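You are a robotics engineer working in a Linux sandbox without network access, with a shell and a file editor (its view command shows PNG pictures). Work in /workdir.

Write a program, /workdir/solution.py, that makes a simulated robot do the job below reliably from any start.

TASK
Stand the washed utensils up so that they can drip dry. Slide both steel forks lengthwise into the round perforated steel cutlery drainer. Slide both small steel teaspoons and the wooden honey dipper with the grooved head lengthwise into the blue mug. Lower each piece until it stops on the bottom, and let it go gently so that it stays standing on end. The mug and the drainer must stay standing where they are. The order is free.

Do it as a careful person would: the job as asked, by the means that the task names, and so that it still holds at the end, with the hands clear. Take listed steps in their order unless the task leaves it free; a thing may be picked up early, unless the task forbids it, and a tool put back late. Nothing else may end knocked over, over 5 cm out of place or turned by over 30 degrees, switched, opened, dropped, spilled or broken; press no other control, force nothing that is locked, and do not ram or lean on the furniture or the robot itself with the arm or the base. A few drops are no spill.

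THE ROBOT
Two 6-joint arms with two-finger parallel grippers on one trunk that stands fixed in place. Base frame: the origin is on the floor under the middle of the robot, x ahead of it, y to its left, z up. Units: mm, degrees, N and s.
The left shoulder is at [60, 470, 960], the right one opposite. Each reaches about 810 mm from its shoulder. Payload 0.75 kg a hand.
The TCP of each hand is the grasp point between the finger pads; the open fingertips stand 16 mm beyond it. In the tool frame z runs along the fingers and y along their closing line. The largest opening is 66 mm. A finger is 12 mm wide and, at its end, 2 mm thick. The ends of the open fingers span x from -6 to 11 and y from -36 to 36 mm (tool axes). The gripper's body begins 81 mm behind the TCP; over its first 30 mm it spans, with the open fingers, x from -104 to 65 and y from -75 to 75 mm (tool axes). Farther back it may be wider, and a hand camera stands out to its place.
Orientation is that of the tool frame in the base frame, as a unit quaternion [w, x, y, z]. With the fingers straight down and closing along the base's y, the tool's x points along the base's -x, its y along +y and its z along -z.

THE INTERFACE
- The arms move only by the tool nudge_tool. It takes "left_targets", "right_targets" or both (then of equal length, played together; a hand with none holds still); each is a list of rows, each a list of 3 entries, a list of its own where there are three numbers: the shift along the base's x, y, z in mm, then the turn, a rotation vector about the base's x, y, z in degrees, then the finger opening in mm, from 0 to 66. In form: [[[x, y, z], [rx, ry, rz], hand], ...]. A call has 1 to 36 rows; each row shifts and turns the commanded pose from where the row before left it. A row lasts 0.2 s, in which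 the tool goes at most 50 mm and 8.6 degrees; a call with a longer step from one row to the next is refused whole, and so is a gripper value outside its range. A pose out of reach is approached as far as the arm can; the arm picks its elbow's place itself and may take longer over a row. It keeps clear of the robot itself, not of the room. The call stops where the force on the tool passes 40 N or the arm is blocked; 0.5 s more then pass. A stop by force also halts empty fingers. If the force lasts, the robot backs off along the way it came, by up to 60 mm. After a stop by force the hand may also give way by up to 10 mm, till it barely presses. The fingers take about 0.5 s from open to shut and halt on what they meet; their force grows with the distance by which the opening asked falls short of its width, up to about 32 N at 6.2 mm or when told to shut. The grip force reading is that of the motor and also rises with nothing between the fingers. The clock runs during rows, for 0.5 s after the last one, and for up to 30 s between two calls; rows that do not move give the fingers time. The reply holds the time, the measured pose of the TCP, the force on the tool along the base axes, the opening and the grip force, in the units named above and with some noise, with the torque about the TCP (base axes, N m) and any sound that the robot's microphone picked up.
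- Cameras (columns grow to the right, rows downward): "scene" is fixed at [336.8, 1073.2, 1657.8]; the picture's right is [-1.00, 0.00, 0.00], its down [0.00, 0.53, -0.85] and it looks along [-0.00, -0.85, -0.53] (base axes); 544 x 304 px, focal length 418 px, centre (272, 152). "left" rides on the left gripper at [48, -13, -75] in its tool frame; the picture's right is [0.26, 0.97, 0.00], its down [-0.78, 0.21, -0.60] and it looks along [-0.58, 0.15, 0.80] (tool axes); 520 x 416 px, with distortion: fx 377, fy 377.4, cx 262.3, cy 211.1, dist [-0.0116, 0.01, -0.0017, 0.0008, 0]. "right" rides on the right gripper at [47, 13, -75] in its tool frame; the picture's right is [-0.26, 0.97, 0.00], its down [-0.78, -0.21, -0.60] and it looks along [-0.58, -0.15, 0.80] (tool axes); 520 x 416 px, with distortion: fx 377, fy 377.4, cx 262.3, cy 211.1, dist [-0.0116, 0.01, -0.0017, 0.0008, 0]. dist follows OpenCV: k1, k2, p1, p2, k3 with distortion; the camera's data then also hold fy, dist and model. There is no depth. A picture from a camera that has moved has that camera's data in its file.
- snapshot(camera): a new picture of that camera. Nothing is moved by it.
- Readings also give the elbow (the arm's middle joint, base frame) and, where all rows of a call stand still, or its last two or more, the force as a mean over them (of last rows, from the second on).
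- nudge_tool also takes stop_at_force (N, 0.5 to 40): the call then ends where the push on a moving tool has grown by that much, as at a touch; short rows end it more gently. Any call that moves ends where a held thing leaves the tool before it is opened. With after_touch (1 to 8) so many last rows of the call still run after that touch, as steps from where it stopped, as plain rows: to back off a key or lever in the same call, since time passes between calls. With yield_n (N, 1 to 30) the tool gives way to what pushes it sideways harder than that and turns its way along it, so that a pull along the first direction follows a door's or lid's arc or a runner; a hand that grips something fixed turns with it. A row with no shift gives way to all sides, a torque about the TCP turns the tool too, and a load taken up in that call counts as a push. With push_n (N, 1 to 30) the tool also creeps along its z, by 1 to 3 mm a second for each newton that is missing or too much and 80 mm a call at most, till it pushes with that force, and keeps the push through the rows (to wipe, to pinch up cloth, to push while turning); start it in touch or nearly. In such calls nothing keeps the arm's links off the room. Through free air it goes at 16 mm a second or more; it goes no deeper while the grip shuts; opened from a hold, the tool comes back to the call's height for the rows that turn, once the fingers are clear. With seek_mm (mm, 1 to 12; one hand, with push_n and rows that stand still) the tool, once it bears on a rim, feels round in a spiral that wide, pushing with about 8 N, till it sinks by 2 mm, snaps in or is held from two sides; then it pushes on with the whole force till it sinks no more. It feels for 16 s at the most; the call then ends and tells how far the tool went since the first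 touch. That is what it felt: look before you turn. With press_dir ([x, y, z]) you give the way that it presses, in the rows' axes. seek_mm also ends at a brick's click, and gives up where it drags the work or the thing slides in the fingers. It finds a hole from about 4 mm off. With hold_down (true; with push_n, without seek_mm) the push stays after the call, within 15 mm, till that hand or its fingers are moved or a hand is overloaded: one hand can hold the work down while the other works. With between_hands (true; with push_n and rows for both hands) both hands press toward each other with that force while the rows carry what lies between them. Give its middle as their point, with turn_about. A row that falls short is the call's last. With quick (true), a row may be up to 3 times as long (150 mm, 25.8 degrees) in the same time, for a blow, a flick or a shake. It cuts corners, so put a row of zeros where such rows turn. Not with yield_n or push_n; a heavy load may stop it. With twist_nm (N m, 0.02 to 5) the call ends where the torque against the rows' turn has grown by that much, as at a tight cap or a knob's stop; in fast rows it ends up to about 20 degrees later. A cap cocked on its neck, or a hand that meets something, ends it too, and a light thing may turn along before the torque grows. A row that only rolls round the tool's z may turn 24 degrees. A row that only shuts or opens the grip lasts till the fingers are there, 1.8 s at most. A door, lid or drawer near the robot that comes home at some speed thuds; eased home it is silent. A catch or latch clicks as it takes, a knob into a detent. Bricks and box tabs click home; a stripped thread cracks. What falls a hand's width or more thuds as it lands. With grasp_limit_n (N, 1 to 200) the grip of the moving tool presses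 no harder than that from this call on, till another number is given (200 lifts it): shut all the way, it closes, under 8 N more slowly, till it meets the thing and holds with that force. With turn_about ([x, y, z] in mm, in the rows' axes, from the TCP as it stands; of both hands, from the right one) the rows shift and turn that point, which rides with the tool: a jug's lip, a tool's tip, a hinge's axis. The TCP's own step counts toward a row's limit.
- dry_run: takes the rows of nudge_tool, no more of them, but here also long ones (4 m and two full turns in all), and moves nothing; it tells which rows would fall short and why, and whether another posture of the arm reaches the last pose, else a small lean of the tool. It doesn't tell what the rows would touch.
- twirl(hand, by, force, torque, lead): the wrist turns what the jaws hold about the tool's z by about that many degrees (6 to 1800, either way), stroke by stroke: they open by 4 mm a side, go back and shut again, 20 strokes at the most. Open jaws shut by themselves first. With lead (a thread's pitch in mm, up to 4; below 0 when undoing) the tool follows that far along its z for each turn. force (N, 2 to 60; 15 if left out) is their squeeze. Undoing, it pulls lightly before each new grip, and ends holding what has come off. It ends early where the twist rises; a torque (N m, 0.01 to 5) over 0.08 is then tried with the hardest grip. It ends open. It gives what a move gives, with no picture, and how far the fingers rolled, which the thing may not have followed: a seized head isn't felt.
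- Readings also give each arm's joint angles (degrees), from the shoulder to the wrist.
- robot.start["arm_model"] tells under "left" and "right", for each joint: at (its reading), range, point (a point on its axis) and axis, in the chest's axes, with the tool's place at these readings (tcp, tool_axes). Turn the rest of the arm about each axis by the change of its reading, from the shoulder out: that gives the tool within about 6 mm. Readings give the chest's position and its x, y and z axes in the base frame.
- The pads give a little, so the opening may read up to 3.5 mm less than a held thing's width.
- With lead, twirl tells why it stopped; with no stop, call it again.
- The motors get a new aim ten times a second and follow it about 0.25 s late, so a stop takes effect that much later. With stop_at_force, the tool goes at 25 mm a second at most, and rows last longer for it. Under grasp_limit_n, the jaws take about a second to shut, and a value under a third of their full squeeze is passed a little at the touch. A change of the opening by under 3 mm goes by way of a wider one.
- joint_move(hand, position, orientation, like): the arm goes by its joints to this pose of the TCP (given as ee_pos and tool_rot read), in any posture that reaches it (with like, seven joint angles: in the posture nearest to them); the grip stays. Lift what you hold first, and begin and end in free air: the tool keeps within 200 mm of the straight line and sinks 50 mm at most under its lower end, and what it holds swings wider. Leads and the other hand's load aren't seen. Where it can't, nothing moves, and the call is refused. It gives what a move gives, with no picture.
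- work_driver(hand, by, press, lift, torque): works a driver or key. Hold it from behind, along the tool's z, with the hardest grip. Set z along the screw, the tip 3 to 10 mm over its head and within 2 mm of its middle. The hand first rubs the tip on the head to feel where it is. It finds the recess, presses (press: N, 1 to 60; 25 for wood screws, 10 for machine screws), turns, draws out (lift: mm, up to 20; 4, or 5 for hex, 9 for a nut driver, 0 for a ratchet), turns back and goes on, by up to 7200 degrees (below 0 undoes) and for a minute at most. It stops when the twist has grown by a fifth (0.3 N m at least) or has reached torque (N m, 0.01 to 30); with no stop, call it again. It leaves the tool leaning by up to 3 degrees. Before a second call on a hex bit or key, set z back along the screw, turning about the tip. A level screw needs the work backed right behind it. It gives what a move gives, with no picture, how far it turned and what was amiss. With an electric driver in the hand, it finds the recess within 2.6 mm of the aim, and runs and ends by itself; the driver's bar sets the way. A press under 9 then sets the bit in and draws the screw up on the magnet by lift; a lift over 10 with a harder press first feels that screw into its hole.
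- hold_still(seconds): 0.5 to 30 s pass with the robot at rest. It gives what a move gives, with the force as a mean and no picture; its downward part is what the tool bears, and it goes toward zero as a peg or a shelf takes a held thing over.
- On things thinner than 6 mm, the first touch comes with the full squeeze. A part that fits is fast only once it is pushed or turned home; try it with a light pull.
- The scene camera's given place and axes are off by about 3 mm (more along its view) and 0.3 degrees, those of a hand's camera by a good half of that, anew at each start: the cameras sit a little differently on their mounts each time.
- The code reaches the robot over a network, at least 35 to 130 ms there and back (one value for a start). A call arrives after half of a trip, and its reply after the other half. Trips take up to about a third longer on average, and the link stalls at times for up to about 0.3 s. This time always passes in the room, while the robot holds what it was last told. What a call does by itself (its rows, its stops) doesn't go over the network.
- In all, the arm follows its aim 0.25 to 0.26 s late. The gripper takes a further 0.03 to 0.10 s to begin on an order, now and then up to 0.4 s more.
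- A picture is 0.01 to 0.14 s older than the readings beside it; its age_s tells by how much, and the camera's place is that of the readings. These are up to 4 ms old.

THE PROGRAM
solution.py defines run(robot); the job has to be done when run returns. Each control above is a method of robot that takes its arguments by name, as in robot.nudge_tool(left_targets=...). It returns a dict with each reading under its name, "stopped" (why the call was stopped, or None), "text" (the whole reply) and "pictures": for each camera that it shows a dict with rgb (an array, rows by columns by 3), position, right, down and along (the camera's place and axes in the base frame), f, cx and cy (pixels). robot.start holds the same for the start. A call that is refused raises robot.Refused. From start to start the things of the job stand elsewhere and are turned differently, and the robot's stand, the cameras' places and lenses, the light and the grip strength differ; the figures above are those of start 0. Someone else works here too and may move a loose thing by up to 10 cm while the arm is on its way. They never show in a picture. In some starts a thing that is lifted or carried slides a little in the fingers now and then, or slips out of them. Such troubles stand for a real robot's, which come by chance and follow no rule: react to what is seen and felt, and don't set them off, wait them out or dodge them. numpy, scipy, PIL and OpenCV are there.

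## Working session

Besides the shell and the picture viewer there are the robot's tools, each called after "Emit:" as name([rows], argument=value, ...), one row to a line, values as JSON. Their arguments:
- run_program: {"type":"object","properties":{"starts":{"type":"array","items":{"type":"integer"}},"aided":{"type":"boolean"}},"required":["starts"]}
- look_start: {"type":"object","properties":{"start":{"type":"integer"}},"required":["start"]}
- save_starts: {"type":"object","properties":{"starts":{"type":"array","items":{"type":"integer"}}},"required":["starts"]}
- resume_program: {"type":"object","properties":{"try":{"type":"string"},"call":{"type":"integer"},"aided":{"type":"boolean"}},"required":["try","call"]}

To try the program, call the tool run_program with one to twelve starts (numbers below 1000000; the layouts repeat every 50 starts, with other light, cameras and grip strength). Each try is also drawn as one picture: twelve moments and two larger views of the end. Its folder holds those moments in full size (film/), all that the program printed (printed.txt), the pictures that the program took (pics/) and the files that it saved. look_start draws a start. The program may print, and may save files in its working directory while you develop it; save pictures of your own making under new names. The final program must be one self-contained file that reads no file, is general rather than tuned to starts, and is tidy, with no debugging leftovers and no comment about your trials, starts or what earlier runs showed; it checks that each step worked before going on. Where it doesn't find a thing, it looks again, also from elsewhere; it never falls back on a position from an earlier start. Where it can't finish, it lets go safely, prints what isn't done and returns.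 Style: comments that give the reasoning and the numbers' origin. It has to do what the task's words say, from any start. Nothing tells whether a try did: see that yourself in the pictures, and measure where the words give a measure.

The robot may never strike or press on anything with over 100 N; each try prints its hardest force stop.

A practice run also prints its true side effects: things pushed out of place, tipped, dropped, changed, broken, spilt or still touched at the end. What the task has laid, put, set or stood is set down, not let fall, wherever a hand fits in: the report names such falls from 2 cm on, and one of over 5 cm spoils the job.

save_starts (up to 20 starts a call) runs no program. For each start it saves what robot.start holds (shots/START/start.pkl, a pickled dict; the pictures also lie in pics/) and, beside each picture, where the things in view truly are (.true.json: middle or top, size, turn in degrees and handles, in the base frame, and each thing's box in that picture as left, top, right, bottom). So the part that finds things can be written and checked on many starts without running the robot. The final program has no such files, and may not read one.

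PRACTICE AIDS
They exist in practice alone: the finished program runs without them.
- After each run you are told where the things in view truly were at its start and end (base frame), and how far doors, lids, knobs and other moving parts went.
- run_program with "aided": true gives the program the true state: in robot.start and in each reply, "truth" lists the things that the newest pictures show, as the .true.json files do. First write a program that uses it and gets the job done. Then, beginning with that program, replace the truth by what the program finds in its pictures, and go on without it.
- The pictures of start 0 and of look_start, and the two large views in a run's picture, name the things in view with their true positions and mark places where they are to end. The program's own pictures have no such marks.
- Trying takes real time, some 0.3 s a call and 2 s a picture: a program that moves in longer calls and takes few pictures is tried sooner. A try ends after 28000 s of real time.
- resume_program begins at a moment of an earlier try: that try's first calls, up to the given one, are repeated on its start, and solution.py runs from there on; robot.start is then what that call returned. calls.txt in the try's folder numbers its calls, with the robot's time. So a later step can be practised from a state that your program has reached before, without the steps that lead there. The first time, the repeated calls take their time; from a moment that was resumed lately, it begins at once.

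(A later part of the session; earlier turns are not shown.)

Emit:
run_program(starts=[45,44,49,20,9,43,46,2], aided=true)

```text
start 45: the program ran to its end; ended at 829 s after 436 calls; force stops 0; side effects: none; picture: runs/025_start45/film.png
truly, at the start (base frame, mm): fork middle [330.0, -293.0, 911.0], turned -88.0 degrees; fork middle [382.0, -321.0, 911.0], turned 90.0 degrees; teaspoon middle [368.0, 5.0, 907.0], turned 162.0 degrees; mug top [393.0, -123.0, 907.0], turned 178.0 degrees; small spoon middle [409.0, 184.0, 902.0], turned 0.0 degrees; honey dipper middle [469.0, -278.0, 909.0], turned 0.0 degrees; mug middle [375.0, -122.0, 947.0], turned 178.0 degrees; cutlery drainer middle [585.0, -236.0, 967.0], turned 6.0 degrees; drinking glass middle [555.0, -103.0, 1034.0], turned -89.0 degrees; black plate middle [519.0, -29.0, 1168.0], turned -80.0 degrees; dish cloth middle [617.0, -364.0, 910.0], its own corners [[516.0, -320.0, 903.0], [524.0, -417.0, 912.0], [714.0, -380.0, 919.0], [712.0, -334.0, 903.0]], 39% lying open; drinking glass middle [623.0, -91.0, 1034.0], turned -69.0 degrees; deep bowl middle [620.0, -12.0, 1158.0], turned -77.0 degrees; utensil pot middle [709.0, -188.0, 963.0], turned -90.0 degrees; drinking glass middle [692.0, -78.0, 1034.0], turned -51.0 degrees; bamboo dish rack middle [651.0, -6.0, 1021.0], turned -80.0 degrees
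truly, at the end (base frame, mm): fork middle [594.0, -277.0, 999.0], turned 109.0 degrees; fork middle [547.0, -218.0, 999.0], turned -12.0 degrees; teaspoon middle [413.0, -106.0, 975.0], turned -136.0 degrees; small spoon middle [392.0, -151.0, 973.0], turned 3.0 degrees; honey dipper middle [384.0, -96.0, 985.0], turned -38.0 degrees; mug middle [375.0, -122.0, 947.0], turned 178.0 degrees; cutlery drainer middle [585.0, -236.0, 967.0], turned 6.0 degrees; dish cloth middle [617.0, -364.0, 910.0], its own corners [[516.0, -320.0, 903.0], [524.0, -417.0, 912.0], [714.0, -380.0, 919.0], [712.0, -334.0, 903.0]], 39% lying open; drinking glass middle [555.0, -103.0, 1034.0], turned -89.0 degrees; black plate middle [519.0, -29.0, 1168.0], turned -80.0 degrees; drinking glass middle [591.0, 63.0, 1034.0], turned -10.0 degrees
A teaspoon was set down in the mug, but does not show plainly there.
All five pieces were stood up.

start 44: the program ran to its end; ended at 873 s after 469 calls; force stops 0; side effects: none; picture: runs/025_start44/film.png
truly, at the start (base frame, mm): fork middle [295.0, -280.0, 911.0], turned -90.0 degrees; fork middle [355.0, -280.0, 911.0], turned -90.0 degrees; teaspoon middle [311.0, 97.0, 907.0], turned 15.0 degrees; small spoon middle [359.0, 234.0, 902.0], turned 0.0 degrees; honey dipper middle [419.0, -228.0, 909.0], turned 0.0 degrees; mug middle [289.0, -89.0, 947.0], turned -82.0 degrees; drinking glass middle [505.0, -53.0, 1034.0], turned -89.0 degrees; cutlery drainer middle [560.0, -179.0, 967.0], turned -72.0 degrees; dish cloth middle [567.0, -314.0, 910.0], its own corners [[466.0, -270.0, 903.0], [474.0, -367.0, 912.0], [664.0, -330.0, 919.0], [662.0, -284.0, 903.0]], 39% lying open; black plate middle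 [469.0, 21.0, 1168.0], turned -80.0 degrees; drinking glass middle [573.0, -41.0, 1034.0], turned -69.0 degrees; nylon fork middle [650.0, -164.0, 998.0], turned -21.0 degrees; utensil pot middle [659.0, -138.0, 963.0], turned -90.0 degrees; deep nylon spoon middle [687.0, -148.0, 1021.0], turned -61.0 degrees; deep bowl middle [570.0, 38.0, 1158.0], turned -77.0 degrees; drinking glass middle [642.0, -28.0, 1034.0], turned -51.0 degrees
truly, at the end (base frame, mm): fork middle [581.0, -219.0, 999.0], turned 99.0 degrees; cutlery drainer top [564.0, -178.0, 903.0], turned -91.0 degrees; fork middle [536.0, -213.0, 1000.0], turned 46.0 degrees; teaspoon middle [270.0, -89.0, 972.0], turned 71.0 degrees; mug top [286.0, -71.0, 907.0], turned -82.0 degrees; small spoon middle [281.0, -99.0, 974.0], turned 12.0 degrees; honey dipper middle [293.0, -43.0, 984.0], turned 14.0 degrees; black plate middle [469.0, 21.0, 1168.0], turned -80.0 degrees; dish cloth middle [567.0, -314.0, 910.0], its own corners [[466.0, -270.0, 903.0], [474.0, -367.0, 912.0], [664.0, -330.0, 919.0], [662.0, -284.0, 903.0]], 39% lying open; mug middle [289.0, -89.0, 947.0], turned -82.0 degrees; deep bowl middle [570.0, 38.0, 1158.0], turned -77.0 degrees; cutlery drainer middle [564.0, -179.0, 967.0], turned -73.0 degrees; drinking glass middle [505.0, -53.0, 1034.0], turned -89.0 degrees; tap spout middle [649.0, -656.0, 1189.0], turned to 0.0 degrees (shut -15.0, open 50.0); flowered plate middle [617.0, 47.0, 1183.0], turned -77.0 degrees
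truly, parts that move: tap spout turns from -15 (shut) to 50 (open) degrees: 0 at the start, 0 to 0 on the way, 0 at the end; pan cupboard door turns from 0 (shut) to 92 (open) degrees: 0 at the start, 0 to 0 on the way, 0 at the end
Setback: the left arm was stopped: stopped in row 8 (left hand): the held thing left the tool; the commanded pose is now the measured one.
A fork was set down in the drainer, but does not show plainly there.
All five pieces were stood up.

start 49: the program ran to its end; ended at 1017 s after 552 calls; force stops 0; side effects: black fork was pushed out of place; picture: runs/025_start49/film.png
truly, at the start (base frame, mm): fork middle [288.0, -305.0, 911.0], turned 91.0 degrees; fork middle [351.0, -236.0, 911.0], turned -82.0 degrees; teaspoon middle [305.0, 97.0, 907.0], turned 150.0 degrees; small spoon middle [359.0, 234.0, 902.0], turned 0.0 degrees; honey dipper middle [419.0, -228.0, 909.0], turned 0.0 degrees; mug middle [311.0, -59.0, 947.0], turned 96.0 degrees; black plate middle [469.0, 21.0, 1168.0], turned -80.0 degrees; drinking glass middle [505.0, -53.0, 1034.0], turned -89.0 degrees; drinking glass middle [541.0, 113.0, 1034.0], turned -10.0 degrees; deep bowl middle [570.0, 38.0, 1158.0], turned -77.0 degrees; drinking glass middle [573.0, -41.0, 1034.0], turned -69.0 degrees; cutlery drainer middle [560.0, -179.0, 967.0], turned -72.0 degrees; bamboo dish rack middle [601.0, 44.0, 1021.0], turned -80.0 degrees; dish cloth middle [567.0, -314.0, 910.0], its own corners [[466.0, -270.0, 903.0], [474.0, -368.0, 912.0], [664.0, -330.0, 919.0], [662.0, -284.0, 903.0]], 39% lying open; flowered plate middle [617.0, 47.0, 1183.0], turned -77.0 degrees; drinking glass middle [642.0, -29.0, 1034.0], turned -51.0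 degrees
truly, at the end (base frame, mm): fork middle [586.0, -171.0, 991.0], turned -170.0 degrees; cutlery drainer top [560.0, -178.0, 903.0], turned -90.0 degrees; fork middle [547.0, -222.0, 1000.0], turned 72.0 degrees; teaspoon middle [340.0, -77.0, 975.0], turned -179.0 degrees; mug top [313.0, -77.0, 907.0], turned 96.0 degrees; small spoon middle [291.0, -88.0, 974.0], turned 7.0 degrees; honey dipper middle [292.0, -57.0, 985.0], turned 63.0 degrees; drinking glass middle [541.0, 113.0, 1034.0], turned -10.0 degrees; black plate middle [469.0, 21.0, 1168.0], turned -80.0 degrees; dish cloth middle [567.0, -314.0, 910.0], its own corners [[466.0, -270.0, 903.0], [474.0, -368.0, 912.0], [664.0, -330.0, 919.0], [662.0, -284.0, 903.0]], 39% lying open; mug middle [311.0, -59.0, 947.0], turned 96.0 degrees; cutlery drainer middle [561.0, -179.0, 967.0], turned -72.0 degrees; deep bowl middle [570.0, 38.0, 1158.0], turned -77.0 degrees; drinking glass middle [505.0, -53.0, 1034.0], turned -89.0 degrees; flowered plate middle [617.0, 47.0, 1183.0], turned -77.0 degrees
truly, parts that move: tap spout turns from -15 (shut) to 50 (open) degrees: 0 at the start, 0 to 0 on the way, 0 at the end
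Setback: the right arm was stopped: stopped in row 2 (right hand): the held thing left the tool; the commanded pose is now the measured one.
Setback: the honey dipper is no longer where it was seen.
A fork was set down in the drainer, but does not show plainly there.
All five pieces were stood up.

start 20: the program ran to its end; ended at 735 s after 378 calls; force stops 0; side effects: none; picture: runs/025_start20/film.png
truly, at the start (base frame, mm): fork middle [352.0, -252.0, 911.0], turned 87.0 degrees; fork middle [420.0, -291.0, 911.0], turned 91.0 degrees; teaspoon middle [351.0, 132.0, 907.0], turned 179.0 degrees; small spoon middle [409.0, 234.0, 902.0], turned 0.0 degrees; honey dipper middle [469.0, -228.0, 909.0], turned 0.0 degrees; mug middle [352.0, -72.0, 947.0], turned 51.0 degrees; black plate middle [519.0, 21.0, 1168.0], turned -80.0 degrees; drinking glass middle [555.0, -53.0, 1034.0], turned -89.0 degrees; drinking glass middle [591.0, 113.0, 1034.0], turned -10.0 degrees; deep bowl middle [620.0, 38.0, 1158.0], turned -77.0 degrees; drinking glass middle [623.0, -41.0, 1034.0], turned -69.0 degrees; cutlery drainer middle [610.0, -179.0, 967.0], turned -72.0 degrees; bamboo dish rack middle [651.0, 44.0, 1021.0], turned -80.0 degrees; dish cloth middle [617.0, -314.0, 910.0], its own corners [[516.0, -270.0, 903.0], [524.0, -368.0, 912.0], [714.0, -330.0, 919.0], [712.0, -284.0, 903.0]], 39% lying open; flowered plate middle [667.0, 47.0, 1183.0], turned -77.0 degrees; nylon fork middle [699.0, -164.0, 998.0], turned -21.0 degrees
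truly, at the end (base frame, mm): fork middle [566.0, -178.0, 1000.0], turned 1.0 degrees; fork middle [609.0, -169.0, 983.0], turned -91.0 degrees; teaspoon middle [371.0, -88.0, 976.0], turned 179.0 degrees; small spoon middle [322.0, -102.0, 974.0], turned 7.0 degrees; honey dipper middle [352.0, -59.0, 985.0], turned -86.0 degrees; black plate middle [519.0, 21.0, 1168.0], turned -80.0 degrees; mug middle [352.0, -72.0, 947.0], turned 51.0 degrees; drinking glass middle [591.0, 113.0, 1034.0], turned -10.0 degrees; dish cloth middle [617.0, -314.0, 910.0], its own corners [[516.0, -270.0, 903.0], [524.0, -368.0, 912.0], [714.0, -330.0, 919.0], [712.0, -284.0, 903.0]], 39% lying open; cutlery drainer middle [611.0, -179.0, 967.0], turned -72.0 degrees
All five pieces were stood up.

start 9: the program ran to its end; ended at 210 s after 151 calls; force stops 1, the hardest at 46 N; side effects: none; picture: runs/025_start9/film.png
truly, at the start (base frame, mm): fork middle [295.0, -330.0, 911.0], turned -90.0 degrees; fork middle [355.0, -330.0, 911.0], turned -90.0 degrees; teaspoon middle [288.0, 191.0, 907.0], turned -93.0 degrees; mug top [305.0, -163.0, 907.0], turned 2.0 degrees; small spoon middle [359.0, 184.0, 902.0], turned 0.0 degrees; honey dipper middle [419.0, -278.0, 909.0], turned 0.0 degrees; dish cloth middle [567.0, -364.0, 910.0], its own corners [[466.0, -320.0, 903.0], [474.0, -417.0, 912.0], [664.0, -380.0, 919.0], [662.0, -334.0, 903.0]], 39% lying open; mug middle [323.0, -162.0, 947.0], turned 2.0 degrees; cutlery drainer middle [560.0, -229.0, 967.0], turned -72.0 degrees; nylon fork middle [650.0, -214.0, 998.0], turned -21.0 degrees; drinking glass middle [505.0, -103.0, 1034.0], turned -89.0 degrees; sponge middle [705.0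, -314.0, 962.0]; white soup plate middle [516.0, -695.0, 845.0], turned -90.0 degrees; deep nylon spoon middle [687.0, -198.0, 1021.0], turned -61.0 degrees; tap spout middle [649.0, -706.0, 1189.0], turned to 0.0 degrees (shut -15.0, open 50.0); drinking glass middle [573.0, -91.0, 1034.0], turned -69.0 degrees
truly, at the end (base frame, mm): fork middle [295.0, -370.0, 912.0], turned -90.0 degrees; fork middle [355.0, -330.0, 911.0], turned -90.0 degrees; teaspoon middle [288.0, 191.0, 907.0], turned -93.0 degrees; mug top [305.0, -163.0, 907.0], turned 2.0 degrees; small spoon middle [359.0, 184.0, 902.0], turned 0.0 degrees; honey dipper middle [419.0, -278.0, 909.0], turned 0.0 degrees; mug middle [323.0, -162.0, 947.0], turned 2.0 degrees; dish cloth middle [567.0, -364.0, 910.0], its own corners [[466.0, -320.0, 903.0], [474.0, -417.0, 912.0], [664.0, -380.0, 919.0], [662.0, -334.0, 903.0]], 39% lying open; cutlery drainer middle [560.0, -229.0, 967.0], turned -72.0 degrees; drinking glass middle [505.0, -103.0, 1034.0], turned -89.0 degrees; black plate middle [469.0, -29.0, 1168.0], turned -80.0 degrees; nylon fork middle [650.0, -214.0, 998.0], turned -21.0 degrees; drinking glass middle [573.0, -91.0, 1034.0], turned -69.0 degrees
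truly, parts that move: tap spout turns from -15 (shut) to 50 (open) degrees: 0 at the start, 0 to 0 on the way, 0 at the end
Setback: the right arm was stopped: stopped in row 2 (right hand): the force on the tool passed its limit at 46 N (the readings are from after the stop); the commanded pose is now the measured one.
Setback: the right arm has no clear way to go.
Setback: the right arm has no clear way to go.
Traceback (most recent call last):
  File "solution.py", line 1681, in work
    self.take(arm, piece, vessel)
    ~~~~~~~~~^^^^^^^^^^^^^^^^^^^^
  File "solution.py", line 1520, in take
    piece = self.lay(arm, spot)
  File "solution.py", line 1501, in lay
    arm.sink(pose, 10)
    ~~~~~~~~^^^^^^^^^^
  File "solution.py", line 980, in sink
    self.move(self.aim.shifted(-2.5 * UP), onward=True)
    ~~~~~~~~~^^^^^^^^^^^^^^^^^^^^^^^^^^^^^^^^^^^^^^^^^^
  File "solution.py", line 965, in move
    self.follow(self.line(self.aim if onward else self.tool, goal, step), onward)
    ~~~~~~~~~~~^^^^^^^^^^^^^^^^^^^^^^^^^^^^^^^^^^^^^^^^^^^^^^^^^^^^^^^^^^^^^^^^^^
  File "solution.py", line 945, in follow
    self.send(rows + self.still(1))
    ~~~~~~~~~^^^^^^^^^^^^^^^^^^^^^^
  File "solution.py", line 960, in send
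    raise Setback(f"the {self.side} arm was stopped: {reply['stopped']}")
<run_path>.Setback: the right arm was stopped: stopped in row 2 (right hand): the force on the tool passed its limit at 46 N (the readings are from after the stop); the commanded pose is now the measured one

During handling of the above exception, another exception occurred:

Traceback (most recent call last):
  File "solution.py", line 1705, in run
    job.work()
    ~~~~~~~~^^
  File "solution.py", line 1687, in work
    persist(self.recover, arm, vessel)
    ~~~~~~~^^^^^^^^^^^^^^^^^^^^^^^^^^^
  File "solution.py", line 1699, in persist
    return step(*arguments)
  File "solution.py", line 1596, in recover
    self.travel(arm, arm.trail[-1].shifted(10 * UP))
    ~~~~~~~~~~~^^^^^^^^^^^^^^^^^^^^^^^^^^^^^^^^^^^^^
  File "solution.py", line 1344, in travel
    arm.follow(self.room.route(arm, goal))
    ~~~~~~~~~~^^^^^^^^^^^^^^^^^^^^^^^^^^^^
  File "solution.py", line 931, in follow
    raise Setback(f"the {self.side} arm has no clear way to go")
<run_path>.Setback: the right arm has no clear way to go
Giving up: the right arm has no clear way to go.
Not done: a fork is not standing in the drainer.
Not done: a fork is not standing in the drainer.
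Not done: a teaspoon is not standing in the mug.
Not done: a teaspoon is not standing in the mug.
Not done: a honey dipper is not standing in the mug.

start 43: the program ran to its end; ended at 542 s after 309 calls; force stops 4, the hardest at 50 N; side effects: none; picture: runs/025_start43/film.png
truly, at the start (base frame, mm): fork middle [345.0, -230.0, 911.0], turned -90.0 degrees; fork middle [398.0, -203.0, 911.0], turned -87.0 degrees; teaspoon middle [329.0, 199.0, 907.0], turned 83.0 degrees; small spoon middle [409.0, 284.0, 902.0], turned 0.0 degrees; honey dipper middle [469.0, -178.0, 909.0], turned 0.0 degrees; mug middle [341.0, -28.0, 947.0], turned -95.0 degrees; black plate middle [519.0, 71.0, 1168.0], turned -80.0 degrees; drinking glass middle [555.0, -3.0, 1034.0], turned -89.0 degrees; cutlery drainer middle [610.0, -129.0, 967.0], turned -72.0 degrees; dish cloth middle [617.0, -264.0, 910.0], its own corners [[516.0, -220.0, 903.0], [524.0, -317.0, 912.0], [714.0, -280.0, 919.0], [712.0, -234.0, 903.0]], 39% lying open; drinking glass middle [591.0, 163.0, 1034.0], turned -10.0 degrees; deep bowl middle [620.0, 88.0, 1158.0], turned -77.0 degrees; drinking glass middle [623.0, 9.0, 1034.0], turned -69.0 degrees; nylon fork middle [700.0, -114.0, 998.0], turned -21.0 degrees; bamboo dish rack middle [651.0, 94.0, 1021.0], turned -80.0 degrees; flowered plate middle [667.0, 97.0, 1183.0], turned -77.0 degrees
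truly, at the end (base frame, mm): fork middle [617.0, -175.0, 1001.0], turned 99.0 degrees; fork middle [568.0, -138.0, 999.0], turned 24.0 degrees; teaspoon middle [342.0, -38.0, 974.0], turned 89.0 degrees; small spoon middle [444.0, 300.0, 902.0], turned 84.0 degrees; honey dipper middle [469.0, -178.0, 909.0], turned 0.0 degrees; black plate middle [519.0, 71.0, 1168.0], turned -80.0 degrees; drinking glass middle [591.0, 163.0, 1034.0], turned -10.0 degrees; deep bowl middle [620.0, 88.0, 1158.0], turned -77.0 degrees; mug middle [341.0, -28.0, 947.0], turned -95.0 degrees; dish cloth middle [617.0, -264.0, 910.0], its own corners [[516.0, -220.0, 903.0], [524.0, -317.0, 912.0], [714.0, -280.0, 919.0], [712.0, -234.0, 903.0]], 39% lying open; flowered plate middle [667.0, 97.0, 1183.0], turned -77.0 degrees
truly, parts that move: tap spout turns from -15 (shut) to 50 (open) degrees: 0 at the start, 0 to 0 on the way, 0 at the end
 the measured one.
Traceback (most recent call last):
  File "solution.py", line 1682, in work
    self.place(arm, vessel)
    ~~~~~~~~~~^^^^^^^^^^^^^
  File "solution.py", line 1561, in place
    self.poise(arm, vessel, swings, blocked)
    ~~~~~~~~~~^^^^^^^^^^^^^^^^^^^^^^^^^^^^^^
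  File "solution.py", line 1541, in poise
    self.travel(arm, stance.shifted((vessel.depth + ENTRY) * UP))
    ~~~~~~~~~~~^^^^^^^^^^^^^^^^^^^^^^^^^^^^^^^^^^^^^^^^^^^^^^^^^^
  File "solution.py", line 1344, in travel
    arm.follow(self.room.route(arm, goal))
    ~~~~~~~~~~^^^^^^^^^^^^^^^^^^^^^^^^^^^^
  File "solution.py", line 945, in follow
    self.send(rows + self.still(1))
    ~~~~~~~~~^^^^^^^^^^^^^^^^^^^^^^
  File "solution.py", line 960, in send
    raise Setback(f"the {self.side} arm was stopped: {reply['stopped']}")
<run_path>.Setback: the left arm was stopped: stopped in row 3 (left hand): the force on the tool passed its limit at 50 N (the readings are from after the stop); the commanded pose is now the measured one

During handling of the above exception, another exception occurred:

Traceback (most recent call last):
  File "solution.py", line 1705, in run
    job.work()
    ~~~~~~~~^^
  File "solution.py", line 1687, in work
    persist(self.recover, arm, vessel)
    ~~~~~~~^^^^^^^^^^^^^^^^^^^^^^^^^^^
  File "solution.py", line 1699, in persist
    return step(*arguments)
  File "solution.py", line 1595, in recover
    self.withdraw(arm)
    ~~~~~~~~~~~~~^^^^^
  File "solution.py", line 1589, in withdraw
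    arm.follow(list(itertools.takewhile(lambda pose: arm.model.room(pose) > 0, steps)))
    ~~~~~~~~~~^^^^^^^^^^^^^^^^^^^^^^^^^^^^^^^^^^^^^^^^^^^^^^^^^^^^^^^^^^^^^^^^^^^^^^^^^
  File "solution.py", line 945, in follow
    self.send(rows + self.still(1))
    ~~~~~~~~~^^^^^^^^^^^^^^^^^^^^^^
  File "solution.py", line 960, in send
    raise Setback(f"the {self.side} arm was stopped: {reply['stopped']}")
<run_path>.Setback: the left arm was stopped: stopped in row 6 (left hand): the force on the tool passed its limit at 40 N (the readings are from after the stop); the commanded pose is now the measured one
Giving up: the left arm was stopped: stopped in row 6 (left hand): the force on the tool passed its limit at 40 N (the readings are from after the stop); the commanded pose is now the measured one.
Not done: a teaspoon is not standing in the mug.
Not done: a honey dipper is not standing in the mug.
A fork was set down in the drainer, but does not show plainly there.

start 46: the program ran to its end; ended at 891 s after 467 calls; force stops 0; side effects: none; picture: runs/025_start46/film.png
truly, at the start (base frame, mm): fork middle [337.0, -286.0, 911.0], turned -74.0 degrees; fork middle [427.0, -346.0, 911.0], turned -89.0 degrees; teaspoon middle [323.0, 201.0, 907.0], turned 89.0 degrees; small spoon middle [409.0, 184.0, 902.0], turned 0.0 degrees; honey dipper middle [469.0, -278.0, 909.0], turned 0.0 degrees; mug middle [392.0, -96.0, 947.0], turned 88.0 degrees; black plate middle [519.0, -29.0, 1168.0], turned -80.0 degrees; drinking glass middle [555.0, -103.0, 1034.0], turned -89.0 degrees; drinking glass middle [591.0, 63.0, 1034.0], turned -10.0 degrees; cutlery drainer middle [610.0, -229.0, 967.0], turned -72.0 degrees; drinking glass middle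 [623.0, -91.0, 1034.0], turned -69.0 degrees; dish cloth middle [617.0, -364.0, 910.0], its own corners [[516.0, -320.0, 903.0], [524.0, -418.0, 912.0], [714.0, -380.0, 919.0], [712.0, -334.0, 903.0]], 39% lying open; bamboo dish rack middle [651.0, -6.0, 1021.0], turned -80.0 degrees; drinking glass middle [692.0, -79.0, 1034.0], turned -51.0 degrees; utensil pot middle [709.0, -188.0, 963.0], turned -90.0 degrees
truly, at the end (base frame, mm): fork middle [604.0, -273.0, 1000.0], turned 83.0 degrees; fork middle [567.0, -235.0, 999.0], turned 28.0 degrees; teaspoon middle [382.0, -141.0, 973.0], turned 125.0 degrees; small spoon middle [372.0, -124.0, 973.0], turned 35.0 degrees; honey dipper middle [413.0, -133.0, 984.0], turned 10.0 degrees; mug middle [392.0, -97.0, 947.0], turned 85.0 degrees; dish cloth middle [617.0, -364.0, 910.0], its own corners [[516.0, -320.0, 903.0], [524.0, -418.0, 912.0], [714.0, -380.0, 919.0], [712.0, -334.0, 903.0]], 39% lying open; drinking glass middle [555.0, -103.0, 1034.0], turned -89.0 degrees; cutlery drainer middle [610.0, -229.0, 967.0], turned -72.0 degrees; black plate middle [519.0, -29.0, 1168.0], turned -80.0 degrees
Setback: the fork is no longer where it was seen.
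A fork was set down in the drainer, but does not show plainly there.
A teaspoon was set down in the mug, but does not show plainly there.
All five pieces were stood up.

start 2: the program ran to its end; ended at 865 s after 475 calls; force stops 0; side effects: none; picture: runs/025_start2/film.png
truly, at the start (base frame, mm): fork middle [395.0, -230.0, 911.0], turned -90.0 degrees; fork middle [449.0, -172.0, 911.0], turned -81.0 degrees; teaspoon middle [389.0, 245.0, 907.0], turned -101.0 degrees; small spoon middle [459.0, 284.0, 902.0], turned 0.0 degrees; honey dipper middle [519.0, -178.0, 909.0], turned 0.0 degrees; mug middle [425.0, -5.0, 947.0], turned 168.0 degrees; black plate middle [569.0, 71.0, 1168.0], turned -80.0 degrees; drinking glass middle [605.0, -3.0, 1034.0], turned -89.0 degrees; drinking glass middle [641.0, 163.0, 1034.0], turned -10.0 degrees; deep bowl middle [670.0, 88.0, 1158.0], turned -77.0 degrees; drinking glass middle [673.0, 9.0, 1034.0], turned -69.0 degrees; cutlery drainer middle [660.0, -129.0, 967.0], turned -72.0 degrees; bamboo dish rack middle [701.0, 94.0, 1021.0], turned -80.0 degrees; flowered plate middle [717.0, 97.0, 1183.0], turned -77.0 degrees
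truly, at the end (base frame, mm): fork middle [635.0, -170.0, 1001.0], turned 59.0 degrees; fork middle [621.0, -149.0, 1000.0], turned 24.0 degrees; teaspoon middle [470.0, -5.0, 974.0], turned 177.0 degrees; small spoon middle [443.0, -39.0, 975.0], turned 5.0 degrees; honey dipper middle [430.0, 17.0, 984.0], turned -34.0 degrees; black plate middle [569.0, 71.0, 1168.0], turned -80.0 degrees; mug middle [425.0, -5.0, 947.0], turned 168.0 degrees
truly, parts that move: tap spout turns from -15 (shut) to 50 (open) degrees: 0 at the start, 0 to 0 on the way, 0 at the end
Setback: the fork is no longer where it was seen.
A fork was set down in the drainer, but does not show plainly there.
All five pieces were stood up.
```

```bash
cd /workdir; ls; ls runs | tail -20; wc -l src/*.py
```

```text
build.sh
dev
final.sh
pics
runs
shots
solution.py
src
start0
v
023_start23
023_start29
023_start40
023_start41
023_start42
023_start43
023_start45
023_start46
023_start48
024_start34
024_start38
024_start41
025_start2
025_start20
025_start43
025_start44
025_start45
025_start46
025_start49
025_start9
   30 src/00_head.py
  133 src/10_geometry.py
  236 src/20_views.py
  461 src/30_things.py
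  155 src/40_arm.py
  280 src/50_room.py
  417 src/60_job.py
 1712 total
```

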